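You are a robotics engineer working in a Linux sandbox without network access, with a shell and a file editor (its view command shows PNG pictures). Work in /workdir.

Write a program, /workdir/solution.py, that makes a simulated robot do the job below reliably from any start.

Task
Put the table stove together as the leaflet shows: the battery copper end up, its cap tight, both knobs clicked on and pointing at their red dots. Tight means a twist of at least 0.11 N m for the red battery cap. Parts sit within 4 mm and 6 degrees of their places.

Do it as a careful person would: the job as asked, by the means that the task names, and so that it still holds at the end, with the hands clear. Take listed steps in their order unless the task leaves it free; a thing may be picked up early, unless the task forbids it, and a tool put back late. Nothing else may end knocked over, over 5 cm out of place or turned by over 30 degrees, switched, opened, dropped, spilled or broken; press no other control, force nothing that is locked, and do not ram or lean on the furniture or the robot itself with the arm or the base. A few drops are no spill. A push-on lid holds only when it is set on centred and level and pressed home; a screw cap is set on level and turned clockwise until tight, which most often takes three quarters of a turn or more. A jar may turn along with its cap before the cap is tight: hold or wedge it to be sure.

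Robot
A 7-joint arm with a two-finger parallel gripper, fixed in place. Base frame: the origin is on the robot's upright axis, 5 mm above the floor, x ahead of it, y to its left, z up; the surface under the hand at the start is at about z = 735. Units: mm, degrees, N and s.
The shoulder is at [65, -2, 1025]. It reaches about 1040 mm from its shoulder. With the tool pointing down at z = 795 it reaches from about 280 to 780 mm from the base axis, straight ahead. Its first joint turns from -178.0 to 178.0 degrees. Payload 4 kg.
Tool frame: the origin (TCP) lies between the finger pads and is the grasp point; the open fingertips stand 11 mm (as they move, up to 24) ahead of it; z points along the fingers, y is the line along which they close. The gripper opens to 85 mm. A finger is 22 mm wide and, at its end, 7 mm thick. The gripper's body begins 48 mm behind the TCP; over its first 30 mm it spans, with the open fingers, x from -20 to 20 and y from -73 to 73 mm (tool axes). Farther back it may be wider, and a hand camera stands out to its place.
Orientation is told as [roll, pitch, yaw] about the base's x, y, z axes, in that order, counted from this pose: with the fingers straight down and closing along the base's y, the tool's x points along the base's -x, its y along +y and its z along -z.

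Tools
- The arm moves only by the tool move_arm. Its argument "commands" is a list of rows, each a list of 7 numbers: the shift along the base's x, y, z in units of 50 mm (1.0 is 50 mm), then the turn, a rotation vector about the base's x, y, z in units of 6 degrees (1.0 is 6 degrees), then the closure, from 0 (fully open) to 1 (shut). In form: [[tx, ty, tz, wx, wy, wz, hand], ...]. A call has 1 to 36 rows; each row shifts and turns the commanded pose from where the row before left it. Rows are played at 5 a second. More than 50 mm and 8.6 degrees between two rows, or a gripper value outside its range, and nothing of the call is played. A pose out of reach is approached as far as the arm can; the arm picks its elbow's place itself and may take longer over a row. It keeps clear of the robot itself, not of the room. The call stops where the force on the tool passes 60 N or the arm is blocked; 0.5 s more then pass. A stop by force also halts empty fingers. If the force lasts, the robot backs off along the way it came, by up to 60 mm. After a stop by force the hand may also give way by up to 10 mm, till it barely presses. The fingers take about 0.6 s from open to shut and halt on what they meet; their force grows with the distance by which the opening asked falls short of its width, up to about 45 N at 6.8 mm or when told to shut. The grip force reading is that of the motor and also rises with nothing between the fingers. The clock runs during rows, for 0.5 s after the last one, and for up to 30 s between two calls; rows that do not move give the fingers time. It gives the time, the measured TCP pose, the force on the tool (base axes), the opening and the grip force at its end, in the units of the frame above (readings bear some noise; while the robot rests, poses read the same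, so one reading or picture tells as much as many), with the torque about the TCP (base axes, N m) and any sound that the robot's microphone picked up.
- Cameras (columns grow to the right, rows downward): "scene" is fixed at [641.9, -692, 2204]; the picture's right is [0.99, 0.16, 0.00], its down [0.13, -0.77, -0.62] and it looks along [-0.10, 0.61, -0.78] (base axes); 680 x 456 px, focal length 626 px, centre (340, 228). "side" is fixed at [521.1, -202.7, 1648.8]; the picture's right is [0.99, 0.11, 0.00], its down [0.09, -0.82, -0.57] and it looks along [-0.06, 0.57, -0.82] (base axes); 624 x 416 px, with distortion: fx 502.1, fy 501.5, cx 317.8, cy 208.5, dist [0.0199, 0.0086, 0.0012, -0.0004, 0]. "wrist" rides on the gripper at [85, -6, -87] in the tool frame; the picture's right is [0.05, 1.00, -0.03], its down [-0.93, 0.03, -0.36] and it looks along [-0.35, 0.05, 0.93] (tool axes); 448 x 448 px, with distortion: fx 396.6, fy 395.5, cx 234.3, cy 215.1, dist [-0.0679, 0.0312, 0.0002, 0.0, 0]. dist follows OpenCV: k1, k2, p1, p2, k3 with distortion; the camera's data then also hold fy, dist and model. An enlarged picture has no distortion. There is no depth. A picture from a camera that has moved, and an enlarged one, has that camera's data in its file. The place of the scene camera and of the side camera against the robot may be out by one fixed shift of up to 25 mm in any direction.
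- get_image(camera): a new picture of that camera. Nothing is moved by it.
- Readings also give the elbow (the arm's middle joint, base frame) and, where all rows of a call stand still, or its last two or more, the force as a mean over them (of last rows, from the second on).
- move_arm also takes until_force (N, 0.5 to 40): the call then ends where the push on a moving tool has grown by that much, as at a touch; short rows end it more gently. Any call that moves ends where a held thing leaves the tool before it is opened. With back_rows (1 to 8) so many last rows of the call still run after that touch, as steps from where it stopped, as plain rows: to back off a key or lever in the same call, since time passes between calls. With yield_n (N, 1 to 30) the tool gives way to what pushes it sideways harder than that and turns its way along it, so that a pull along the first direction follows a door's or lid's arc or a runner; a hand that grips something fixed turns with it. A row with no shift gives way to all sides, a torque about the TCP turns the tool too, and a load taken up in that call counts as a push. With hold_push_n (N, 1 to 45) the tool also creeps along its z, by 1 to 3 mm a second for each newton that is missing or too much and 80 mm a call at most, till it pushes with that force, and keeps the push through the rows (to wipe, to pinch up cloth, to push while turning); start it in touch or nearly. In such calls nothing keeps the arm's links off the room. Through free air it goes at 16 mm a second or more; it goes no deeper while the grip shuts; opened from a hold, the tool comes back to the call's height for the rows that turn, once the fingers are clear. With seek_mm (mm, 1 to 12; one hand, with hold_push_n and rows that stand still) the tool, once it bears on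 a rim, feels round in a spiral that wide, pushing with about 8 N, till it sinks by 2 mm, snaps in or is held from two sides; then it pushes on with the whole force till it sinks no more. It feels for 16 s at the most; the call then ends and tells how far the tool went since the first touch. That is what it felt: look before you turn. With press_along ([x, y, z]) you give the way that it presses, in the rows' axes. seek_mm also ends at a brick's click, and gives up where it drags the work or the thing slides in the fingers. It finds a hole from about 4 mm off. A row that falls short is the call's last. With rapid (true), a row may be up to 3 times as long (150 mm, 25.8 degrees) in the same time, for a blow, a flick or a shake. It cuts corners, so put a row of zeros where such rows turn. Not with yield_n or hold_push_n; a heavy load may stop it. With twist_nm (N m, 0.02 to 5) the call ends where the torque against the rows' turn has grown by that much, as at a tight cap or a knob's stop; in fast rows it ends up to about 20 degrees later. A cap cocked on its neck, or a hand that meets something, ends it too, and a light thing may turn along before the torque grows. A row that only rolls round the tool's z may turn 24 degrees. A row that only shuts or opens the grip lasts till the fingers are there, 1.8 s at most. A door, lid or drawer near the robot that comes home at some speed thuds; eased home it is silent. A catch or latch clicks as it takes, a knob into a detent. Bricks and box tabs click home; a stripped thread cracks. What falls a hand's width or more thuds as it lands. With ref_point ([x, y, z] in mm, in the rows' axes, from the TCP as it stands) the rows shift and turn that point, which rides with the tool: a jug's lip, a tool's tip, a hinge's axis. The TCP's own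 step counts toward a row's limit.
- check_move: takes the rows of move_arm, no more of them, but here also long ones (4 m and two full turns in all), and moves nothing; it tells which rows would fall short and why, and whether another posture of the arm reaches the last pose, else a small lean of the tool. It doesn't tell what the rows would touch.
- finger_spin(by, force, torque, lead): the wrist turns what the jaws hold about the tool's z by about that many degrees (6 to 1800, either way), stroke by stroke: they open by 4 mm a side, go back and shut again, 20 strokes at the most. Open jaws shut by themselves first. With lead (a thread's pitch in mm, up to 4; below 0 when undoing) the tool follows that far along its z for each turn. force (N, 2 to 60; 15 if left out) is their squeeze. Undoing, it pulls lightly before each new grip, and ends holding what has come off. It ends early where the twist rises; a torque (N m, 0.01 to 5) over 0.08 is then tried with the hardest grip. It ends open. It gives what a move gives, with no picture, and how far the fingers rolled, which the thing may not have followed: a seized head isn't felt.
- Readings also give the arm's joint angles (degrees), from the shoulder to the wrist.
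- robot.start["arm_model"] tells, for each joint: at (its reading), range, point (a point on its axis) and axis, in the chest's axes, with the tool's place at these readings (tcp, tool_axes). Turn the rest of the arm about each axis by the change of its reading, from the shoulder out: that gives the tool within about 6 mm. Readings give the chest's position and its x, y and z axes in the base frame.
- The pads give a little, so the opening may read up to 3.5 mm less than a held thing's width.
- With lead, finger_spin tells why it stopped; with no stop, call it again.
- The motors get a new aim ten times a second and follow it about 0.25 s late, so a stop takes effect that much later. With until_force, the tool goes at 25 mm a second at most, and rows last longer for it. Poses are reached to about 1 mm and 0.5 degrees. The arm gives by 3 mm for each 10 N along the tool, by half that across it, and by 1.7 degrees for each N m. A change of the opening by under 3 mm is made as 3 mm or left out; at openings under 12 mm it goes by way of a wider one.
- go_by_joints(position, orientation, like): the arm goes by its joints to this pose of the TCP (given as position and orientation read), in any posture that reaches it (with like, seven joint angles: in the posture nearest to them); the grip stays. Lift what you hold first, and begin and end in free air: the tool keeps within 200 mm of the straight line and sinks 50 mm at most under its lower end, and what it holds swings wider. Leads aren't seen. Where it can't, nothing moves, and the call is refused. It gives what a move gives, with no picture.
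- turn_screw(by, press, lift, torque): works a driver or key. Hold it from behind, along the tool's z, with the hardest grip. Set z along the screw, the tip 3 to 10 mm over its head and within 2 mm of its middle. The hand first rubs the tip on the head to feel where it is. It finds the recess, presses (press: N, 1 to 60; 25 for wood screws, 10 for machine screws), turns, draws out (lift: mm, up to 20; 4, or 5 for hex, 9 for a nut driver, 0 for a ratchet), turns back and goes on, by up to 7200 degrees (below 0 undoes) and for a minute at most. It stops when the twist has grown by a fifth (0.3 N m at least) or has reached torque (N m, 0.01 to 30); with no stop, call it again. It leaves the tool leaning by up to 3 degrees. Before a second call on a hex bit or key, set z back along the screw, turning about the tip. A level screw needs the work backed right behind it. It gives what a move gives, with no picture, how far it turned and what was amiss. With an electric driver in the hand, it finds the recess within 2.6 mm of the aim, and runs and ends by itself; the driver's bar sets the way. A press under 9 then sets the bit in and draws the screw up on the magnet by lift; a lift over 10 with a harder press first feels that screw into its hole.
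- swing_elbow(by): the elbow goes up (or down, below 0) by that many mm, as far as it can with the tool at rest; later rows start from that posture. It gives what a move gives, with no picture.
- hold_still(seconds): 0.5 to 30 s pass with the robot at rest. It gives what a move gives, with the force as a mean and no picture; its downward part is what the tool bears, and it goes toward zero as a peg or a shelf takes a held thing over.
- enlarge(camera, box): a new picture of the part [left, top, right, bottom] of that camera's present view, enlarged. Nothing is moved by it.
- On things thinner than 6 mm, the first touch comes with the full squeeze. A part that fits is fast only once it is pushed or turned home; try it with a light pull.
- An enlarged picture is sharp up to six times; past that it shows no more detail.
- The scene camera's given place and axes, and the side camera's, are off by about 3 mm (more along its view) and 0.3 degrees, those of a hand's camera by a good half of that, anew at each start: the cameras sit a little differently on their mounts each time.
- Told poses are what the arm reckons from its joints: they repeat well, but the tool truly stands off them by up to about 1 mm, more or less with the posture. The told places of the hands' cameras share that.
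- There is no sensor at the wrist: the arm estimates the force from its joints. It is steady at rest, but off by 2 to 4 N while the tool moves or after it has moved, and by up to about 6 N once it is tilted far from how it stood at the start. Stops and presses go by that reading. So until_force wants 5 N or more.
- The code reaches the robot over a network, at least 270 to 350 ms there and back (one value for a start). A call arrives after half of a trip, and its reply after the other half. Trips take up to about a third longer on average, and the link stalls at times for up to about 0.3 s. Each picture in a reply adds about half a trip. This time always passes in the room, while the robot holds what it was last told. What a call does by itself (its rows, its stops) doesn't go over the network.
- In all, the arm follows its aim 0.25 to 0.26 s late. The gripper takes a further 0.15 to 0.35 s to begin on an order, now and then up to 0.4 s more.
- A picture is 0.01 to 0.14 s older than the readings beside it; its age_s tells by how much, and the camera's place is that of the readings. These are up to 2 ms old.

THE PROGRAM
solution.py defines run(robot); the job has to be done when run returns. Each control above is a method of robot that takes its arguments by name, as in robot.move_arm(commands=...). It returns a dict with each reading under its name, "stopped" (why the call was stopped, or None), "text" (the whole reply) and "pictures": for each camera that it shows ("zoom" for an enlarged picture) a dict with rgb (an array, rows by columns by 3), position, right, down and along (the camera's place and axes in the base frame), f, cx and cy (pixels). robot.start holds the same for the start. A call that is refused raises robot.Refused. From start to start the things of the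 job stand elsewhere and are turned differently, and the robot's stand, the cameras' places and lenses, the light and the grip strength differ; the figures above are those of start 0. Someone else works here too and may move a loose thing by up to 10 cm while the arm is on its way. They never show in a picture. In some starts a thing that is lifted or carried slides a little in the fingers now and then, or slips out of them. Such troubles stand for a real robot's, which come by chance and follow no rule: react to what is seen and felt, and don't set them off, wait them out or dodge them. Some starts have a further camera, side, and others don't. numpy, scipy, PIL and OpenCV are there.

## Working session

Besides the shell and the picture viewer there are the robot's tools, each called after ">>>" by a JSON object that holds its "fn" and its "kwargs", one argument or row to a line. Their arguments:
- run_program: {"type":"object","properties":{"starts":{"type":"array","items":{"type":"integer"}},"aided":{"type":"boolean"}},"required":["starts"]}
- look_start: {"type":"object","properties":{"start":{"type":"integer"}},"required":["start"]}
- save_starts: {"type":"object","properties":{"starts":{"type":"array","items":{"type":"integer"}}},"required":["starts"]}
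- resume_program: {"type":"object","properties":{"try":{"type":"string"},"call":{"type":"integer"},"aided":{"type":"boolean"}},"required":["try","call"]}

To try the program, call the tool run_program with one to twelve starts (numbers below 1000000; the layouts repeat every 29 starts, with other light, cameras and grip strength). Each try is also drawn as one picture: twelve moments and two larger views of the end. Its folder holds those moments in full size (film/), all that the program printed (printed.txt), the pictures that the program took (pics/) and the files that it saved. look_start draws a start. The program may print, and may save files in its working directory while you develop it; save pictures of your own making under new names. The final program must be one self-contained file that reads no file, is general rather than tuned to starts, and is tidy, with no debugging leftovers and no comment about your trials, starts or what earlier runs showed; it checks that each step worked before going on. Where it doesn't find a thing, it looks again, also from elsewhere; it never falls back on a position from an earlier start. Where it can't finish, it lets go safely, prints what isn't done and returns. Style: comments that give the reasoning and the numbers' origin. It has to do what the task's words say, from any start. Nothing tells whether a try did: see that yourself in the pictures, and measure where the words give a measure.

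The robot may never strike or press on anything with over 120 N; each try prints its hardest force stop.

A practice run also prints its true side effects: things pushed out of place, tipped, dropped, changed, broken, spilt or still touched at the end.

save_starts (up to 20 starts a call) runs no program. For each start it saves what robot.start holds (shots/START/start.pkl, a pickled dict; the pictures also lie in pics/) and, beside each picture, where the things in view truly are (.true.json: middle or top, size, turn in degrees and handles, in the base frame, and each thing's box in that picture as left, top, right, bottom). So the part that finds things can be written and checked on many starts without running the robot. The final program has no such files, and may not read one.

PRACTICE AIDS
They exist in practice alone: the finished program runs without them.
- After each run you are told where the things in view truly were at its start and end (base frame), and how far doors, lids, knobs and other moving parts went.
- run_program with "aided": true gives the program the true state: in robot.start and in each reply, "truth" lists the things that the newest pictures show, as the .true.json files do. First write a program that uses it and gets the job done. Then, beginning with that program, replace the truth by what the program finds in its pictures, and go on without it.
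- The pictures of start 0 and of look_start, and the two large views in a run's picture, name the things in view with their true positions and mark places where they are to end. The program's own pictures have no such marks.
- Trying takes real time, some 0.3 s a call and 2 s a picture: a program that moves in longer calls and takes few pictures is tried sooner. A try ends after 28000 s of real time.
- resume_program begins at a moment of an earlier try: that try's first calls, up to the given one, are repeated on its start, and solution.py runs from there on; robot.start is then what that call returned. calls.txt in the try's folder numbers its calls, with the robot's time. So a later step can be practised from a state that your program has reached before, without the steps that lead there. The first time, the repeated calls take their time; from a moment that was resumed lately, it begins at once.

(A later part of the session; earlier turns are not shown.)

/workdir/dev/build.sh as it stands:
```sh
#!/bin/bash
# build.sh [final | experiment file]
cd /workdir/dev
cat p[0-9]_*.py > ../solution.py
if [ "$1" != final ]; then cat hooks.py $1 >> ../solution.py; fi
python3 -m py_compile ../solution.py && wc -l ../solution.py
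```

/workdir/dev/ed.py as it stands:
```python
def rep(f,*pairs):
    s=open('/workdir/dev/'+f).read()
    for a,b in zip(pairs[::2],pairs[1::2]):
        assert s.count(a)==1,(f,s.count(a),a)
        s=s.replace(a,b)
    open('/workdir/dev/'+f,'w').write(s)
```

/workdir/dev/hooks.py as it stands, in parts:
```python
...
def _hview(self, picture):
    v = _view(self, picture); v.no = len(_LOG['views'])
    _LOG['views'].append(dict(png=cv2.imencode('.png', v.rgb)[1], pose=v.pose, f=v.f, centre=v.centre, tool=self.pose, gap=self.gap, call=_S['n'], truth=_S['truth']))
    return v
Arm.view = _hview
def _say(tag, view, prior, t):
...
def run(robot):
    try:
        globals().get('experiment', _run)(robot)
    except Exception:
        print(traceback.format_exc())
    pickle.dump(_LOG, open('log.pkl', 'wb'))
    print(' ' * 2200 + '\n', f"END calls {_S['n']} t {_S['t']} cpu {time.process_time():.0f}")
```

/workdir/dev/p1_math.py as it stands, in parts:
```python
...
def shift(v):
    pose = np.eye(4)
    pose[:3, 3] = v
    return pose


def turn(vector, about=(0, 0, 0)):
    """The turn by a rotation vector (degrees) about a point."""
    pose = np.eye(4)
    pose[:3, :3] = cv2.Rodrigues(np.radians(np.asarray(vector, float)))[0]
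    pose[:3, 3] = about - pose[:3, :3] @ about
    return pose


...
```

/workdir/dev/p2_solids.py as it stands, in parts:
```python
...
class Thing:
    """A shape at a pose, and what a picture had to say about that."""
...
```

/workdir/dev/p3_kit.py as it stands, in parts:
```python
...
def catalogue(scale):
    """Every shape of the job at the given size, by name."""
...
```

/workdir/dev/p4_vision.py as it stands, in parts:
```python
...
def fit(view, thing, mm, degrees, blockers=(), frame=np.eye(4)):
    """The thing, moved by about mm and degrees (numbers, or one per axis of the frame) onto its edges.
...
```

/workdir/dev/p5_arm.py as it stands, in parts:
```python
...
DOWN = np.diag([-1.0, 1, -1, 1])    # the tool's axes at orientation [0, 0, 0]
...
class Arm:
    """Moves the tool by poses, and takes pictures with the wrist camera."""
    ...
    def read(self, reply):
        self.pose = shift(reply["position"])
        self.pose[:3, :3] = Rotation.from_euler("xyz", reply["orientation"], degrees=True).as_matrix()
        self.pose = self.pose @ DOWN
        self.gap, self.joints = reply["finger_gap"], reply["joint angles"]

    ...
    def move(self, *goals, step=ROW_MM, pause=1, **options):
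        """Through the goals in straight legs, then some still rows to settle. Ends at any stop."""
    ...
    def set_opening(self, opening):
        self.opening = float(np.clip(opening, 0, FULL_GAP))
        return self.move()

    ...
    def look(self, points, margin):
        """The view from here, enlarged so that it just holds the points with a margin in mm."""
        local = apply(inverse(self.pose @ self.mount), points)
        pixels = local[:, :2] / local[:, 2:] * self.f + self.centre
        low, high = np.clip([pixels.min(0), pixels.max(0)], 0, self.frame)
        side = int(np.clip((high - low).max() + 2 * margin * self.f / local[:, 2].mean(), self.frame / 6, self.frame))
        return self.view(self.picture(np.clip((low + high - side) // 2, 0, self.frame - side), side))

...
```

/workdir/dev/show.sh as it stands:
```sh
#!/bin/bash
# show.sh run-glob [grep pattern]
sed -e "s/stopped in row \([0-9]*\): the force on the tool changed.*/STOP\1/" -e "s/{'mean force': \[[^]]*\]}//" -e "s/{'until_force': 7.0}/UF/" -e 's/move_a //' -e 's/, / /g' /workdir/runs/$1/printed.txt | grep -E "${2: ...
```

>>> {"fn": "resume_program", "kwargs": {
  "try": "009_start0",
  "call": 80,
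  "aided": true
}}

```text
start 0: the program ran to its end; ended at 256 s after 53 calls; force stops 0; side effects: none; picture: runs/010_start0/film.png
truly, at the start (base frame, mm): table stove middle [391.0, 444.0, 775.0], turned -42.0 degrees; drip bowl middle [2.0, 669.0, 751.0], turned -124.0 degrees; large burner head middle [321.0, 735.0, 744.0], turned -135.0 degrees; large flame ring middle [219.0, 573.0, 750.0], turned -161.0 degrees; large burner lid middle [115.0, 548.0, 751.0], turned -47.0 degrees; iron pot stand middle [171.0, 742.0, 772.0], turned 111.0 degrees; drip bowl middle [699.0, 192.0, 751.0], turned -109.0 degrees; small burner head middle [654.0, 443.0, 749.0], turned 157.0 degrees; small flame ring middle [581.0, 329.0, 750.0], turned 68.0 degrees; small burner lid middle [564.0, 246.0, 751.0], turned -76.0 degrees; iron pot stand middle [793.0, 336.0, 769.0], turned -44.0 degrees; battery middle [496.0, 167.0, 768.0], turned -118.0 degrees; stove knob middle [156.0, 425.0, 747.0], turned 130.0 degrees; stove knob middle [447.0, 203.0, 756.0], turned -161.0 degrees; red battery cap middle [609.0, 101.0, 755.0], turned 139.0 degrees; green draining board middle [136.0, 631.0, 739.0], turned -45.0 degrees
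truly, at the end (base frame, mm): table stove middle [391.0, 444.0, 775.0], turned -42.0 degrees; drip bowl middle [2.0, 669.0, 751.0], turned -124.0 degrees; large burner head middle [321.0, 735.0, 744.0], turned -135.0 degrees; large flame ring middle [219.0, 573.0, 750.0], turned -161.0 degrees; large burner lid middle [115.0, 548.0, 751.0], turned -47.0 degrees; iron pot stand middle [171.0, 742.0, 772.0], turned 111.0 degrees; drip bowl middle [699.0, 192.0, 751.0], turned -109.0 degrees; small burner head middle [654.0, 443.0, 749.0], turned 157.0 degrees; small flame ring middle [581.0, 329.0, 750.0], turned 68.0 degrees; small burner lid middle [564.0, 246.0, 751.0], turned -76.0 degrees; iron pot stand middle [793.0, 336.0, 769.0], turned -44.0 degrees; battery middle [431.0, 309.0, 789.0], turned -102.0 degrees; stove knob middle [156.0, 425.0, 747.0], turned 130.0 degrees; stove knob middle [369.0, 353.0, 807.0], turned -42.0 degrees; red battery cap middle [430.0, 309.0, 808.0], turned -145.0 degrees; grey draining board middle [636.0, 235.0, 739.0], turned -41.0 degrees
, 308.8, 831.0] o[0.1, 0.6, 177.4] F[0.1, 1.5, -1.0] T[-0.21, 0.02, -0.01] g41.0/0.1 j[ 10  46 -36]  {'mean force': [-0.15, 1.14, -0.73]}
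   #52 255.9 move_a n3  p[428.5, 308.7, 876.0] o[0.1, 0.7, 177.4] F[-1.2, 0.1, -2.1] T[0.0, -0.13, -0.12] g41.0/0.0 j[ 11  52 -37]  
                                                                                                                                                                                                                                                                                                                                                                                                                                                                                                                                                                                                                                                                                                                                                                                                                                                                                                                                                                                                                                                                                                                                                                                                                                                                                                                                                                                                                                                                                                                                                                                                                                                                                                                                                                                                                                                                                                                                                                                                                                                                                                                                                                                                                                                                                        
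 END calls 52 t 255.9 cpu 1
```

```bash
cd /workdir && dev/show.sh '010*' | grep -v -e search -e '^ *$' | cut -c1-200
```

```text
   #1 154.4 n8 {'twist_nm': 0.2} p[428.9 309.0 831.1] o[-0.3 0.2 157.6] F[-1.6 0.3 1.5] T[0.0 -0.04 0.08] g28.9/44.7 j[ 16  46 -51]  
   #2 156.9 n8 {'twist_nm': 0.2} p[429.2 309.4 830.4] o[-0.4 0.0 117.6] F[-1.0 4.4 1.0] T[-0.23 -0.08 0.04] g28.9/44.9 j[ 26  48 -83]  
   #3 158.2 n1  p[429.2 308.3 830.3] o[-0.2 -0.1 117.8] F[-1.4 1.7 0.3] T[-0.21 -0.13 0.01] g40.7/0.0 j[ 26  48 -83]  
   #4 161.5 n12  p[429.4 309.0 831.1] o[-0.1 0.4 -162.2] F[-0.9 0.4 1.6] T[-0.07 -0.12 -0.01] g40.7/0.0 j[  4  45 -19]  
  v0 experiment battery cap q0.84 s1.00 c0.7 at[428.8 309.  811. ] tilt 0.4 d[0.2 0.3 1.5] [-0.3  0.2 -0. ] err[-1.2 -0.  -0. ] truetilt 0
   #6 163.6 n1  p[429.4 308.8 831.3] o[-0.1 0.4 -162.3] F[-1.1 -0.5 1.7] T[-0.12 -0.17 0.01] g29.6/45.0 j[  4  45 -19]  
   #7 166.1 n8 {'twist_nm': 0.2} p[429.4 309.0 831.1] o[-0.1 0.3 157.6] F[-1.1 0.0 -0.1] T[-0.01 -0.09 -0.01] g29.6/45.3 j[ 15  46 -52]  
   #8 168.4 n7 {'twist_nm': 0.2} p[429.5 309.1 830.9] o[-0.2 0.0 117.7] F[-2.0 0.2 0.8] T[0.01 -0.26 -0.13] g29.6/44.8 j[ 27  48 -83]  
   #9 169.9 n1  p[429.5 309.1 830.8] o[-0.2 0.0 117.8] F[-2.0 -0.1 0.9] T[0.01 -0.28 -0.1] g41.0/0.0 j[ 27  48 -83]  
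   #10 173.2 n12  p[429.6 308.7 831.2] o[-0.2 0.1 -162.4] F[-2.1 2.5 1.8] T[-0.34 -0.3 -0.12] g41.0/0.0 j[  4  46 -19]  
  v1 experiment battery cap q0.86 s1.00 c0.8 at[428.8 309.  810.2] tilt 0.4 d[0.2 0.3 0.7] [-0.1  0.3 -0. ] err[-1.2  0.  -0.8] truetilt 0
   #12 175.3 n1  p[429.6 308.8 831.3] o[-0.2 0.1 -162.5] F[-2.2 2.6 2.1] T[-0.31 -0.29 -0.12] g29.3/44.7 j[  4  46 -19]  
   #13 178.4 n7 {'twist_nm': 0.2} p[429.5 309.0 831.0] o[0.0 0.1 157.9] F[-1.6 1.1 -1.2] T[-0.11 -0.32 -0.12] g29.3/44.9 j[ 15  47 -51]  
   #14 181.1 n7 {'twist_nm': 0.2} p[429.6 309.1 830.7] o[0.0 0.2 117.8] F[-0.2 1.6 -1.0] T[-0.23 -0.01 -0.11] g29.3/44.6 j[ 26  49 -84]  
   #15 182.5 n1  p[429.4 309.0 830.7] o[-0.5 0.1 117.8] F[0.0 1.2 -0.8] T[-0.14 0.01 -0.04] g41.0/0.0 j[ 26  48 -83]  
   #16 185.8 n12  p[429.4 309.0 831.3] o[0.0 0.5 -162.2] F[-0.3 1.5 1.8] T[-0.3 -0.01 -0.01] g41.0/0.1 j[  5  45 -18]  
  v2 experiment battery cap q0.83 s1.00 c0.7 at[428.6 309.  810. ] tilt 0.4 d[0.  0.3 0.5] [-0.3  0.2  0. ] err[-1.4 -0.   0. ] truetilt 0
   #18 188.0 n1  p[429.3 308.8 831.5] o[0.1 0.5 -162.3] F[0.0 0.9 2.4] T[-0.34 0.02 -0.01] g29.3/44.8 j[  5  45 -19]  
   #19 190.5 n8 {'twist_nm': 0.2} p[429.4 309.0 831.3] o[-0.1 0.4 157.7] F[-1.6 1.0 0.9] T[-0.11 -0.32 -0.01] g28.9/44.7 j[ 16  46 -51]  
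   #20 193.0 n8 {'twist_nm': 0.2} p[429.4 309.2 831.1] o[-0.5 0.4 117.7] F[-1.5 0.5 0.3] T[-0.13 -0.22 0.01] g28.9/44.6 j[ 27  48 -83]  
   #21 194.6 n1  p[429.3 309.2 831.1] o[-0.6 0.5 117.8] F[-1.0 0.7 0.0] T[-0.16 -0.16 0.02] g40.7/0.1 j[ 27  48 -83]  
   #22 197.9 n12  p[429.4 308.6 831.0] o[0.4 0.7 -162.2] F[-2.2 0.5 -1.0] T[-0.13 -0.33 0.0] g40.7/0.0 j[  4  45 -20]  
  v3 experiment battery cap q0.85 s1.00 c0.7 at[428.9 308.9 809.5] tilt 0.3 d[0.3 0.2 0. ] [-0.1  0.3  0. ] err[-1.1 -0.1 -0.5] truetilt 0
   #24 200.0 n1  p[429.3 308.9 831.2] o[0.3 0.7 -162.3] F[-2.4 1.3 -0.6] T[-0.1 -0.34 0.01] g29.6/45.3 j[  4  45 -20]  
   #25 202.6 n8 {'twist_nm': 0.2} p[429.5 309.1 831.0] o[0.3 0.4 157.6] F[-0.3 -1.1 1.0] T[-0.05 0.0 -0.05] g29.6/45.0 j[ 15  47 -52]  
   #26 205.1 n8 {'twist_nm': 0.2} p[429.5 309.2 830.7] o[0.0 0.7 117.6] F[0.4 0.0 0.6] T[-0.02 0.07 -0.02] g29.6/44.8 j[ 28  49 -83]  
   #27 206.6 n1  p[429.4 309.2 830.7] o[-0.1 0.7 117.6] F[-0.6 -0.1 0.8] T[0.03 -0.04 -0.04] g41.0/0.0 j[ 28  49 -83]  
   #28 209.9 n12  p[429.6 308.9 831.4] o[0.5 0.1 -162.5] F[-1.6 -1.6 2.3] T[0.3 -0.33 -0.09] g41.0/0.1 j[  5  46 -19]  
  v4 experiment battery cap q0.82 s1.00 c0.7 at[428.7 308.8 809.1] tilt 0.5 d[ 0.1  0.1 -0.4] [-0.4  0.3  0. ] err[-1.3 -0.2  0.1] truetilt 0
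   #30 212.2 n1  p[429.4 309.1 831.2] o[0.5 0.1 -162.6] F[-1.5 -1.4 2.8] T[0.31 -0.31 -0.11] g29.3/44.5 j[  5  46 -19]  
   #31 215.2 n8 {'twist_nm': 0.2} p[429.2 309.2 831.0] o[0.3 0.4 157.5] F[-1.6 0.5 1.5] T[-0.11 -0.16 -0.02] g29.3/45.0 j[ 16  47 -52]  
   #32 217.7 n8 {'twist_nm': 0.2} p[429.5 309.5 830.7] o[0.1 0.5 117.3] F[-1.4 2.7 -1.1] T[-0.06 -0.12 -0.07] g29.3/45.3 j[ 26  49 -84]  
   #33 219.2 n1  p[429.7 308.5 830.8] o[0.1 0.5 117.3] F[-2.0 0.5 -0.8] T[-0.16 -0.3 0.01] g40.7/0.0 j[ 26  49 -84]  
   #34 222.2 n11  p[429.2 309.0 831.1] o[0.6 0.2 -162.4] F[-2.3 -0.9 0.0] T[0.2 -0.37 -0.02] g40.7/0.0 j[  5  46 -19]  
  v5 experiment battery cap q0.85 s1.00 c0.7 at[429.  309.  808.6] tilt 0.3 d[ 0.4  0.3 -0.9] [-0.2  0.3 -0. ] err[-1.   0.  -0.4] truetilt 0
   #36 224.4 n1  p[429.2 308.9 831.0] o[0.7 0.2 -162.5] F[-2.4 -1.1 0.5] T[0.16 -0.38 -0.01] g29.3/44.4 j[  5  46 -20]  
   #37 226.9 n8 {'twist_nm': 0.2} p[429.0 309.3 830.7] o[0.3 0.5 157.8] F[-1.0 1.1 -1.2] T[-0.2 -0.13 -0.11] g28.9/45.0 j[ 16  47 -52]  
   #38 229.5 n8 {'twist_nm': 0.2} p[429.3 309.5 830.5] o[-0.2 0.3 117.5] F[-0.4 3.4 -1.8] T[-0.17 0.16 -0.1] g28.9/44.5 j[ 26  48 -84]  
   #39 231.0 n1  p[429.5 308.5 831.5] o[-0.2 0.3 117.4] F[-0.4 0.5 -1.7] T[-0.22 0.06 -0.14] g40.7/0.1 j[ 26  48 -84]  
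   #40 234.3 n12  p[429.1 308.9 831.1] o[0.1 0.5 -162.3] F[-1.2 -0.4 -1.9] T[-0.02 -0.14 -0.08] g40.7/0.0 j[  4  45 -20]  
  v6 experiment battery cap q0.83 s1.00 c0.7 at[428.5 308.8 808.2] tilt 0.5 d[-0.1  0.1 -1.3] [-0.2  0.5  0. ] err[-1.5 -0.2 -0.8] truetilt 0
   #42 236.6 n1  p[429.1 308.6 831.3] o[0.1 0.5 -162.4] F[-0.8 -1.4 -1.5] T[-0.04 -0.14 -0.12] g29.6/44.7 j[  4  45 -20]  
   #43 240.3 n8 {'twist_nm': 0.2} p[429.2 308.9 831.1] o[0.1 0.3 157.6] F[-2.4 1.3 0.0] T[-0.33 -0.33 0.03] g29.6/45.6 j[ 16  47 -51]  
   #44 242.8 n8 {'twist_nm': 0.2} p[429.3 309.1 830.9] o[-0.1 0.4 117.3] F[0.2 2.1 0.3] T[-0.33 0.09 -0.05] g29.6/44.8 j[ 27  49 -84]  
   #45 244.1 n1  p[429.1 309.1 830.9] o[-0.6 0.5 117.3] F[0.2 1.6 0.8] T[-0.24 0.1 -0.03] g41.0/0.1 j[ 27  48 -84]  
   #46 247.3 n12  p[429.1 308.6 831.1] o[0.4 0.6 -162.7] F[-0.7 -0.1 -0.3] T[0.0 -0.07 -0.09] g41.0/0.1 j[  5  45 -20]  
  v7 experiment battery cap q0.85 s1.00 c0.7 at[428.8 308.9 807.7] tilt 0.4 d[ 0.2  0.2 -1.8] [-0.3  0.3 -0. ] err[-1.2 -0.1 -0.3] truetilt 0
   #48 249.7 n1  p[429.0 308.7 831.2] o[0.4 0.6 -162.8] F[-1.3 0.5 -0.5] T[-0.04 -0.15 -0.06] g29.3/44.6 j[  5  45 -20]  
time_s: 242.8
position: [429.3 309.1 830.9]
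orientation: [-0.1 0.4 117.3]
force: [0.2 2.1 0.3]
mean force: [0.04 2.09 0.31]
torque: [-0.33 0.09 -0.05]
finger_gap: 29.6
gripper_force: 44.8
joint angles: [57.3 39.2 26.9 97.4 -21.9 48.6 -83.6]
elbow: [210.0 221.9 1349.0]
joints allow a turn about the tool's z of: [120.0 -330.0]
chest position: [-0.1 -0.0 1024.9]
chest axes: [[1.0 0.0 0.0] [0.0 1.0 0.0] [0.0 0.0 1.0]]
   #49 251.2 n3  p[429.0 308.7 831.1] o[0.5 0.7 -162.8] F[-1.8 0.9 -0.2] T[-0.2 -0.24 -0.05] g29.3/44.8 j[  5  45 -20]  
   #50 253.1 n5 {'twist_nm': 0.2} p[429.0 308.9 831.0] o[0.5 0.7 177.4] F[-0.2 1.4 -0.5] T[-0.17 -0.04 -0.01] g29.3/44.1 j[ 10  46 -36]  
   #51 254.4 n1  p[429.0 308.8 831.0] o[0.1 0.6 177.4] F[0.1 1.5 -1.0] T[-0.21 0.02 -0.01] g41.0/0.1 j[ 10  46 -36]  
   #52 255.9 n3  p[428.5 308.7 876.0] o[0.1 0.7 177.4] F[-1.2 0.1 -2.1] T[0.0 -0.13 -0.12] g41.0/0.0 j[ 11  52 -37]  
 END calls 52 t 255.9 cpu 1
```

```bash
cd /workdir/dev && tail -5 ../runs/010_start0/calls.txt; cat > e2.py <<'E'
def experiment(robot):
    robot.start.update(arm_model=dict(point=[[60.0, 0.0, -128.4], [65.1, -1.6, 0.0], [92.9, 65.1, 197.7], [108.5, 135.6, 395.4], [160.9, 323.8, 322.3], [190.4, 418.5, 285.1], [190.2, 418.5, 117.7]], tcp=[190.2, 418.4, -24.4]))
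    robot.start['pictures'] = robot.get_image(camera='wrist')['pictures']
    arm = Arm(robot); arm.opening = 41
    P = shift([429.2, 309, 829]) @ turn(-90 * Z) @ DOWN
    arm.move(shift(45 * Z) @ P); arm.move(P)
    c = Thing(catalogue(1.005)['battery cap'], shift([428.6, 308.7, 796]))
    for stroke in range(6):
        arm.set_opening(0)
        r = arm.move(P @ turn(120 * Z), twist_nm=0.2, pause=2)
        if r['stopped']: break
        arm.set_opening(41); arm.move(P)
        fit(arm.look(c.outline, 8), c, 3, 3)
    arm.move(pause=3)
    for k in range(14):
        r = arm.move(arm.pose @ turn(5 * Z), pause=2)
    arm.set_opening(41); arm.move(arm.pose @ shift(-45 * Z))
    fit(arm.look(c.outline, 8), c, 3, 3)
E
./build.sh e2.py
```

```text
129 249.7 s move_arm
130 251.2 s move_arm
131 253.1 s move_arm
132 254.4 s move_arm
133 255.9 s move_arm
1269 ../solution.py
```

>>> {"fn": "resume_program", "kwargs": {
  "try": "010_start0",
  "call": 133
}}

```text
start 0: the program ran to its end; ended at 298 s after 23 calls; force stops 0; side effects: none; picture: runs/011_start0/film.png
truly, at the start (base frame, mm): table stove middle [391.0, 444.0, 775.0], turned -42.0 degrees; drip bowl middle [2.0, 669.0, 751.0], turned -124.0 degrees; large burner head middle [321.0, 735.0, 744.0], turned -135.0 degrees; large flame ring middle [219.0, 573.0, 750.0], turned -161.0 degrees; large burner lid middle [115.0, 548.0, 751.0], turned -47.0 degrees; iron pot stand middle [171.0, 742.0, 772.0], turned 111.0 degrees; drip bowl middle [699.0, 192.0, 751.0], turned -109.0 degrees; small burner head middle [654.0, 443.0, 749.0], turned 157.0 degrees; small flame ring middle [581.0, 329.0, 750.0], turned 68.0 degrees; small burner lid middle [564.0, 246.0, 751.0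], turned -76.0 degrees; iron pot stand middle [793.0, 336.0, 769.0], turned -44.0 degrees; battery middle [496.0, 167.0, 768.0], turned -118.0 degrees; stove knob middle [156.0, 425.0, 747.0], turned 130.0 degrees; stove knob middle [447.0, 203.0, 756.0], turned -161.0 degrees; red battery cap middle [609.0, 101.0, 755.0], turned 139.0 degrees; green draining board middle [136.0, 631.0, 739.0], turned -45.0 degrees
truly, at the end (base frame, mm): table stove middle [391.0, 444.0, 775.0], turned -42.0 degrees; drip bowl middle [2.0, 669.0, 751.0], turned -124.0 degrees; large flame ring middle [219.0, 573.0, 750.0], turned -161.0 degrees; large burner lid middle [115.0, 548.0, 751.0], turned -47.0 degrees; iron pot stand middle [171.0, 742.0, 772.0], turned 111.0 degrees; drip bowl middle [699.0, 192.0, 751.0], turned -109.0 degrees; small burner head middle [654.0, 443.0, 749.0], turned 157.0 degrees; small flame ring middle [581.0, 329.0, 750.0], turned 68.0 degrees; small burner lid middle [564.0, 246.0, 751.0], turned -76.0 degrees; iron pot stand middle [793.0, 336.0, 769.0], turned -44.0 degrees; stove knob middle [156.0, 425.0, 747.0], turned 130.0 degrees; stove knob middle [369.0, 353.0, 807.0], turned -42.0 degrees; red battery cap middle [430.0, 309.0, 807.0], turned 28.0 degrees; grey draining board middle [636.0, 235.0, 739.0], turned -41.0 degrees; table stove leaflet middle [613.0, 705.0, 861.0], turned -39.0 degrees
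-1.5, -0.97, -1.44]}
   #21 296.7 move_a n2  p[429.9, 308.2, 874.1] o[0.3, -0.5, 80.4] F[-0.2, 0.5, -0.2] T[-0.04, -0.14, -0.04] g41.0/0.0 j[  39   57 -114]  
  v0 experiment battery cap q0.85 s1.00 c0.8 at[430.4 309.3 806.5] tilt 0.4 d[ 1.8  0.6 -0. ] [ 0.2 -0.3 -0. ] 
                                                                                                                                                                                                                                                                                                                                                                                                                                                                                                                                                                                                                                                                                                                                                                                                                                                                                                                                                                                                                                                                                                                                                                                                                                                                                                                                                                                                                                                                                                                                                                                                                                                                                                                                                                                                                                                                                                                                                                                                                                                                                                                                                                                                                 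                                                                       
 END calls 22 t 296.7 cpu 1
```

```bash
cd /workdir && dev/show.sh '011*' . 330 | grep -v -e search -e '^ *$'
```

```text
   #1 260.0 n13  p[430.4 308.8 873.3] o[0.4 0.0 -89.8] F[-0.2 1.1 -0.2] T[-0.22 -0.05 0.02] g41.0/0.0 j[-13  52  42]  
   #2 261.3 n2  p[428.9 308.8 829.1] o[-0.3 0.0 -90.4] F[-0.8 0.5 0.1] T[-0.17 -0.15 -0.07] g41.0/0.1 j[-13  47  41]  
   #3 262.9 n1  p[429.8 308.7 829.3] o[-0.2 0.0 -90.4] F[1.4 0.7 0.2] T[-0.24 -0.24 -0.07] g29.6/44.5 j[-12  46  41]  
   #4 269.1 n17 {'twist_nm': 0.2} p[429.6 308.8 828.7] o[-0.2 -0.1 150.4] F[-0.8 0.1 0.7] T[-0.03 -0.33 0.13] g29.6/45.5 j[ 19  47 -55] stopped in row 17: the torque grew by the amount asked; the commanded pose is now the measured one {'mean force': [1.48 0.86 0.26] 'stopped in row 17': 'the torque grew by the amount asked; the 
   #5 270.5 n3  p[429.6 308.7 828.7] o[-0.4 -0.2 150.4] F[-2.2 -0.6 1.1] T[0.09 -0.3 0.13] g29.3/45.5 j[ 19  47 -55]  
   #6 272.1 n3  p[429.6 308.7 828.7] o[-0.5 -0.2 145.5] F[-1.1 -1.6 0.4] T[0.23 -0.14 -0.05] g29.3/44.5 j[ 20  47 -59]  
   #7 273.6 n3  p[429.6 308.7 828.7] o[-0.5 -0.2 140.5] F[-1.7 0.1 -0.4] T[-0.01 -0.19 0.03] g29.3/45.1 j[ 22  47 -63]  
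   #8 275.1 n3  p[429.6 308.7 828.7] o[-0.5 -0.2 135.2] F[0.0 -0.9 0.8] T[0.16 -0.08 -0.16] g29.3/44.4 j[ 23  47 -67]  
   #9 276.6 n3  p[429.6 308.8 828.6] o[-0.4 -0.3 130.4] F[-0.9 -0.2 1.3] T[0.07 -0.21 -0.05] g29.3/44.7 j[ 24  47 -71]  
   #10 278.1 n3  p[429.6 308.8 828.5] o[-0.4 -0.1 125.5] F[0.5 0.9 0.0] T[-0.07 -0.04 0.04] g29.3/44.8 j[ 26  48 -75]  
   #11 279.6 n3  p[429.6 308.8 828.5] o[-0.4 -0.4 120.1] F[-1.2 0.3 0.1] T[-0.2 -0.09 -0.08] g29.3/44.9 j[ 27  48 -79]  
   #12 281.1 n3  p[429.6 308.8 828.5] o[-0.4 -0.5 115.6] F[-0.5 1.1 0.6] T[-0.34 -0.06 -0.04] g29.3/44.6 j[ 28  48 -83]  
   #13 282.7 n3  p[429.6 308.7 828.4] o[-0.5 -0.6 110.5] F[-2.1 -0.3 0.1] T[-0.04 -0.24 -0.1] g29.3/44.9 j[ 29  48 -87]  
   #14 284.1 n3  p[429.6 308.8 828.4] o[-0.5 -0.5 105.1] F[-2.1 0.0 1.0] T[0.04 -0.46 -0.06] g29.3/44.4 j[ 31  49 -92]  
   #15 285.6 n3  p[429.7 308.8 828.4] o[-0.3 -0.5 100.4] F[-1.1 -1.5 -0.1] T[0.25 -0.28 -0.02] g29.3/44.6 j[ 32  49 -95]  
   #16 287.1 n3  p[429.7 308.8 828.3] o[-0.3 -0.6 95.3] F[-1.6 0.4 0.5] T[-0.09 -0.5 -0.05] g29.3/44.7 j[  33   49 -100]  
   #17 288.6 n3  p[429.7 308.8 828.3] o[-0.3 -0.6 90.5] F[-2.2 -1.4 0.2] T[0.15 -0.47 -0.02] g29.3/44.6 j[  35   50 -104]  
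   #18 290.8 n3  p[429.7 308.8 828.2] o[-0.3 -0.6 85.6] F[-2.4 -1.2 -0.2] T[0.26 -0.61 -0.07] g29.3/45.1 j[  36   50 -108]  
   #19 293.1 n3  p[429.7 308.9 828.2] o[-0.2 -0.5 80.4] F[-2.3 -1.1 -0.2] T[0.16 -0.68 -0.02] g29.3/44.7 j[  37   51 -112]  
   #20 295.4 n1  p[428.6 308.6 828.4] o[0.4 -0.4 80.4] F[-1.6 -0.7 -0.4] T[0.1 -0.3 -0.04] g41.0/0.1 j[  37   51 -112]  
   #21 296.7 n2  p[429.9 308.2 874.1] o[0.3 -0.5 80.4] F[-0.2 0.5 -0.2] T[-0.04 -0.14 -0.04] g41.0/0.0 j[  39   57 -114]  
  v0 experiment battery cap q0.85 s1.00 c0.8 at[430.4 309.3 806.5] tilt 0.4 d[ 1.8  0.6 -0. ] [ 0.2 -0.3 -0. ] 
 END calls 22 t 296.7 cpu 1
```

```bash
cd /workdir/dev && tail -1 ../runs/011_start0/calls.txt; sed -i 's/twist_nm=0.2/twist_nm=0.4/; s/309, 829/309, 828/' e2.py; ./build.sh e2.py
```

```text
156 297.2 s enlarge
1269 ../solution.py
```

>>> {"fn": "resume_program", "kwargs": {
  "try": "011_start0",
  "call": 155
}}

```text
start 0: the program ran to its end; ended at 347 s after 28 calls; force stops 0; side effects: none; picture: runs/012_start0/film.png
truly, at the start (base frame, mm): table stove middle [391.0, 444.0, 775.0], turned -42.0 degrees; drip bowl middle [2.0, 669.0, 751.0], turned -124.0 degrees; large burner head middle [321.0, 735.0, 744.0], turned -135.0 degrees; large flame ring middle [219.0, 573.0, 750.0], turned -161.0 degrees; large burner lid middle [115.0, 548.0, 751.0], turned -47.0 degrees; iron pot stand middle [171.0, 742.0, 772.0], turned 111.0 degrees; drip bowl middle [699.0, 192.0, 751.0], turned -109.0 degrees; small burner head middle [654.0, 443.0, 749.0], turned 157.0 degrees; small flame ring middle [581.0, 329.0, 750.0], turned 68.0 degrees; small burner lid middle [564.0, 246.0, 751.0], turned -76.0 degrees; iron pot stand middle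 [793.0, 336.0, 769.0], turned -44.0 degrees; battery middle [496.0, 167.0, 768.0], turned -118.0 degrees; stove knob middle [156.0, 425.0, 747.0], turned 130.0 degrees; stove knob middle [447.0, 203.0, 756.0], turned -161.0 degrees; red battery cap middle [609.0, 101.0, 755.0], turned 139.0 degrees; green draining board middle [136.0, 631.0, 739.0], turned -45.0 degrees
truly, at the end (base frame, mm): table stove middle [391.0, 444.0, 775.0], turned -42.0 degrees; drip bowl middle [2.0, 669.0, 751.0], turned -124.0 degrees; large flame ring middle [219.0, 573.0, 750.0], turned -161.0 degrees; large burner lid middle [115.0, 548.0, 751.0], turned -47.0 degrees; iron pot stand middle [171.0, 742.0, 772.0], turned 111.0 degrees; drip bowl middle [699.0, 192.0, 751.0], turned -109.0 degrees; small burner head middle [654.0, 443.0, 749.0], turned 157.0 degrees; small flame ring middle [581.0, 329.0, 750.0], turned 68.0 degrees; small burner lid middle [564.0, 246.0, 751.0], turned -76.0 degrees; iron pot stand middle [793.0, 336.0, 769.0], turned -44.0 degrees; stove knob middle [156.0, 425.0, 747.0], turned 130.0 degrees; stove knob middle [369.0, 353.0, 807.0], turned -42.0 degrees; red battery cap middle [430.0, 309.0, 806.0], turned -143.0 degrees; grey draining board middle [636.0, 235.0, 739.0], turned -41.0 degrees; table stove leaflet middle [613.0, 705.0, 861.0], turned -39.0 degrees
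: [0.49, -1.04, -1.09]}
   #26 345.8 move_a n2  p[429.6, 308.6, 873.3] o[-0.4, 0.2, 176.1] F[-0.5, 1.3, 0.4] T[-0.28, -0.19, -0.08] g40.7/0.1 j[ 15  52 -34]  
  v1 experiment battery cap q0.80 s1.00 c0.8 at[429.  309.3 806.1] tilt 0.3 d[ 0.4  0.6 -0.4] [ 0.3  0.1 -0. ] 
                                                                                                                                                                                                                                                                                                                                                                                                                                                                                                                                                                                                                                                                                                                                                                                                                                                                                                                                                                                                                                                                                                                                                                                                                                                                                                                                                                                                                                                                                                                                                                                                                                                                                                                                                                                                                                                                                                                                                                                                                                                                                                                                                                                                                 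                                                                       
 END calls 27 t 345.8 cpu 1
```

```bash
cd /workdir && dev/show.sh '012*' . 200 | grep -v -e search -e '^ *$'
```

```text
   #1 303.3 n25  p[429.7 308.5 871.0] o[0.0 0.1 -89.8] F[-1.3 -1.0 -1.3] T[0.12 -0.2 -0.01] g41.0/0.0 j[-12  52  44]  
   #2 304.7 n2  p[429.3 309.3 827.8] o[-0.3 -0.3 -90.4] F[-2.4 -0.4 0.5] T[0.08 -0.3 0.02] g41.0/0.1 j[-9 47 43]  
   #3 306.4 n1  p[429.7 309.2 828.1] o[-0.2 -0.3 -90.4] F[-0.3 0.4 1.2] T[0.0 -0.38 0.04] g29.6/44.7 j[-9 46 43]  
   #4 310.7 n17 {'twist_nm': 0.4} p[429.6 308.6 827.4] o[-0.1 0.0 150.3] F[3.0 0.0 -0.7] T[-0.03 -0.05 0.02] g29.6/44.4 j[ 24  48 -52]  
   #5 312.3 n1  p[428.7 309.0 828.2] o[-0.1 0.0 150.3] F[-1.5 -0.2 -2.0] T[-0.06 -0.18 -0.05] g41.0/0.2 j[ 24  48 -52]  
   #6 316.4 n16  p[429.2 308.7 828.1] o[0.3 0.3 -90.2] F[1.2 0.0 -1.9] T[-0.01 0.17 0.0] g41.0/0.1 j[-10  45  42]  
  v0 experiment battery cap q0.81 s1.00 c0.8 at[429.3 307.8 806.3] tilt 0.4 d[ 0.7 -0.9 -0.2] [-0.4 -0.   0. ] 
   #8 318.6 n1  p[429.5 308.7 828.2] o[0.4 0.3 -90.3] F[2.1 -0.1 -1.6] T[0.0 0.18 -0.01] g29.6/44.6 j[-10  45  42]  
   #9 320.4 n17 {'twist_nm': 0.4} p[429.5 308.7 828.2] o[0.2 0.2 -114.3] F[0.0 -0.8 -0.8] T[0.14 -0.19 0.01] g29.6/44.7 j[-4 45 23] stopped in row 4: the torque grew by the amount asked; the commanded
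   #10 321.9 n3  p[429.5 308.8 828.1] o[0.2 0.3 -114.1] F[-0.2 -1.0 -1.0] T[0.15 -0.11 0.03] g29.6/44.7 j[-4 45 23]  
   #11 323.4 n3  p[429.5 308.8 828.1] o[0.3 0.3 -118.6] F[-2.1 -1.6 0.9] T[0.17 -0.26 0.16] g29.6/44.8 j[-3 45 19]  
   #12 324.9 n3  p[429.5 308.7 828.1] o[0.2 0.3 -123.7] F[-0.2 -1.8 -1.5] T[0.28 0.03 0.16] g29.6/44.7 j[-1 45 15]  
   #13 326.5 n3  p[429.5 308.7 828.1] o[0.1 0.3 -128.5] F[-1.0 0.2 -1.5] T[-0.07 -0.2 0.33] g29.6/45.3 j[ 0 45 12]  
   #14 328.0 n3  p[429.5 308.6 828.0] o[0.0 0.2 -133.8] F[-0.9 -0.2 -0.4] T[0.16 -0.06 0.14] g29.3/44.3 j[ 1 45  8]  
   #15 329.5 n3  p[429.6 308.8 828.0] o[0.0 0.5 -138.5] F[-0.5 0.9 -0.9] T[-0.07 -0.22 0.05] g28.9/44.2 j[ 3 45  4]  
   #16 331.0 n3  p[429.6 308.8 828.0] o[0.0 0.4 -143.6] F[-0.2 0.3 -3.2] T[-0.07 -0.09 0.42] g28.5/44.5 j[ 4 45  0]  
   #17 332.6 n3  p[429.7 309.1 827.9] o[0.0 0.4 -148.6] F[-0.9 -0.8 -0.7] T[0.09 -0.13 0.37] g28.9/44.7 j[ 5 45 -4]  
   #18 334.1 n3  p[429.8 309.1 827.9] o[0.0 0.4 -153.4] F[-1.2 1.1 -0.2] T[-0.29 -0.38 0.45] g28.9/44.6 j[ 7 45 -8]  
   #19 335.6 n3  p[429.9 309.1 827.9] o[-0.1 0.4 -158.2] F[0.8 0.3 1.7] T[-0.12 0.1 0.26] g29.3/45.1 j[  8  45 -12]  
   #20 337.0 n3  p[429.4 308.9 827.9] o[-0.1 0.6 -163.3] F[1.5 2.5 -0.5] T[-0.51 -0.02 0.43] g29.3/44.7 j[  9  45 -16]  
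   #21 338.5 n3  p[429.3 308.9 827.8] o[-0.1 0.2 -168.4] F[1.1 0.3 0.3] T[-0.23 0.13 0.25] g29.6/45.3 j[ 10  46 -20]  
   #22 340.0 n3  p[429.1 308.8 827.9] o[-0.2 0.2 -173.4] F[-1.1 -0.1 -0.2] T[-0.15 -0.09 0.19] g29.6/44.8 j[ 12  46 -24]  
   #23 341.5 n3  p[429.3 308.8 827.9] o[-0.3 0.2 -178.6] F[-0.6 0.0 -1.7] T[0.07 -0.06 0.3] g29.6/44.1 j[ 13  46 -28]  
   #24 342.9 n3  p[429.5 308.8 827.9] o[-0.4 0.2 176.1] F[0.9 -0.6 -1.1] T[0.02 0.0 0.07] g29.3/44.9 j[ 14  46 -32]  
   #25 344.5 n1  p[429.5 308.8 828.0] o[-0.4 0.1 176.1] F[0.5 -0.9 -1.1] T[0.18 0.04 -0.06] g40.7/0.1 j[ 14  46 -33]  
   #26 345.8 n2  p[429.6 308.6 873.3] o[-0.4 0.2 176.1] F[-0.5 1.3 0.4] T[-0.28 -0.19 -0.08] g40.7/0.1 j[ 15  52 -34]  
  v1 experiment battery cap q0.80 s1.00 c0.8 at[429.  309.3 806.1] tilt 0.3 d[ 0.4  0.6 -0.4] [ 0.3  0.1 -0. ] 
 END calls 27 t 345.8 cpu 1
```

```bash
cd /workdir/dev && tail -1 ../runs/012_start0/calls.txt; python3 - <<'E'
s=open('e2.py').read()
s=s[:s.index("    for stroke")]+'''    for opening in (27.5, 25.5, 0):
      for tw in (0.4, 0.55, 0.7, 0.9, 1.2, 1.6):
        arm.look(c.outline, 4)
        arm.set_opening(opening)
        r = arm.move(P @ turn(40 * Z), twist_nm=tw, pause=0)
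        arm.set_opening(41); arm.move(P)
        if not r['stopped']: break
    arm.look(c.outline, 4)
    arm.move(arm.pose @ shift(-45 * Z))
'''
open('e3.py','w').write(s)
from ed import rep
rep('hooks.py',"    return v\n","    if globals().get('CAPTRUTH'): print('  cap', [(x['centre'], x['yaw']) for x in _S['truth'] if x['name'] in ('red battery cap', 'table stove')])\n    return v\n",
"' ' * 2200 + '\\n', ","'\\n' * 2600, ")
E
echo "CAPTRUTH = 1" >> e3.py; ./build.sh e3.py
```

```text
183 346.2 s enlarge
1269 ../solution.py
```

>>> {"fn": "resume_program", "kwargs": {
  "try": "012_start0",
  "call": 182,
  "aided": true
}}

```text
start 0: the program ran to its end; ended at 392 s after 30 calls; force stops 0; side effects: none; picture: runs/013_start0/film.png
truly, at the start (base frame, mm): table stove middle [391.0, 444.0, 775.0], turned -42.0 degrees; drip bowl middle [2.0, 669.0, 751.0], turned -124.0 degrees; large burner head middle [321.0, 735.0, 744.0], turned -135.0 degrees; large flame ring middle [219.0, 573.0, 750.0], turned -161.0 degrees; large burner lid middle [115.0, 548.0, 751.0], turned -47.0 degrees; iron pot stand middle [171.0, 742.0, 772.0], turned 111.0 degrees; drip bowl middle [699.0, 192.0, 751.0], turned -109.0 degrees; small burner head middle [654.0, 443.0, 749.0], turned 157.0 degrees; small flame ring middle [581.0, 329.0, 750.0], turned 68.0 degrees; small burner lid middle [564.0, 246.0, 751.0], turned -76.0 degrees; iron pot stand middle [793.0, 336.0, 769.0], turned -44.0 degrees; battery middle [496.0, 167.0, 768.0], turned -118.0 degrees; stove knob middle [156.0, 425.0, 747.0], turned 130.0 degrees; stove knob middle [447.0, 203.0, 756.0], turned -161.0 degrees; red battery cap middle [609.0, 101.0, 755.0], turned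 139.0 degrees; green draining board middle [136.0, 631.0, 739.0], turned -45.0 degrees
truly, at the end (base frame, mm): table stove middle [391.0, 444.0, 775.0], turned -42.0 degrees; drip bowl middle [2.0, 669.0, 751.0], turned -124.0 degrees; large flame ring middle [219.0, 573.0, 750.0], turned -161.0 degrees; large burner lid middle [115.0, 548.0, 751.0], turned -47.0 degrees; iron pot stand middle [171.0, 742.0, 772.0], turned 111.0 degrees; drip bowl middle [699.0, 192.0, 751.0], turned -109.0 degrees; small burner head middle [654.0, 443.0, 749.0], turned 157.0 degrees; small flame ring middle [581.0, 329.0, 750.0], turned 68.0 degrees; small burner lid middle [564.0, 246.0, 751.0], turned -76.0 degrees; iron pot stand middle [793.0, 336.0, 769.0], turned -44.0 degrees; stove knob middle [156.0, 425.0, 747.0], turned 130.0 degrees; stove knob middle [369.0, 353.0, 807.0], turned -42.0 degrees; red battery cap middle [430.0, 309.0, 806.0], turned -144.0 degrees; grey draining board middle [636.0, 235.0, 739.0], turned -41.0 degrees; table stove leaflet middle [613.0, 705.0, 861.0], turned -39.0 degrees






















































































































































































































































































































































































































































































































































































































































































































































































































































































































































































































































































































































































































































































































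

















































































































































































































































































































































































































































































































































































































































































































































































































































































































































































































































































































































































































































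 END calls 29 t 391.3 cpu 1
```

```bash
cd /workdir && dev/show.sh '013*' 'twist|cap|heard' 170
```

```text
  cap [([391.0 444.0 775.0] -42.0) ([430.0 309.0 806.0] -143.0)]
   #5 355.9 n5 {'twist_nm': 0.4} p[428.6 307.7 827.7] o[0.0 -0.1 -129.7] F[0.4 -1.3 1.2] T[-0.26 -0.27 0.29] g28.9/16.2 j[ 2 46 12]  
  cap [([391.0 444.0 775.0] -42.0) ([430.0 309.0 806.0] -143.0)]
   #10 364.4 n5 {'twist_nm': 0.4} p[429.4 308.8 828.2] o[0.0 -0.1 -129.7] F[2.0 -2.2 -0.4] T[0.02 -0.08 0.22] g28.9/17.1 j[ 2 46 12]  
  cap [([391.0 444.0 775.0] -42.0) ([430.0 309.0 806.0] -143.0)]
   #15 371.4 n5 {'twist_nm': 0.4} p[429.7 308.7 827.4] o[0.1 0.2 -97.9] F[-1.2 -1.4 -0.3] T[-0.12 -0.2 -0.13] g28.9/44.7 j[-7 45 37] stopped in row 3: the torque grew by 
  cap [([391.0 444.0 775.0] -42.0) ([430.0 309.0 806.0] -142.0)]
   #20 377.7 n6 {'twist_nm': 0.55} p[429.6 308.8 827.9] o[-0.2 0.1 -98.4] F[-2.4 -0.6 -0.6] T[0.0 -0.35 -0.17] g28.9/44.9 j[-7 46 37] stopped in row 3: the torque grew by
  cap [([391.0 444.0 775.0] -42.0) ([430.0 309.0 806.0] -141.0)]
   #25 385.3 n6 {'twist_nm': 0.7} p[429.3 308.6 828.1] o[0.1 0.0 -129.5] F[2.1 0.3 0.0] T[-0.11 0.01 0.42] g28.9/45.2 j[ 1 46 11]  
  cap [([391.0 444.0 775.0] -42.0) ([430.0 309.0 806.0] -144.0)]
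```

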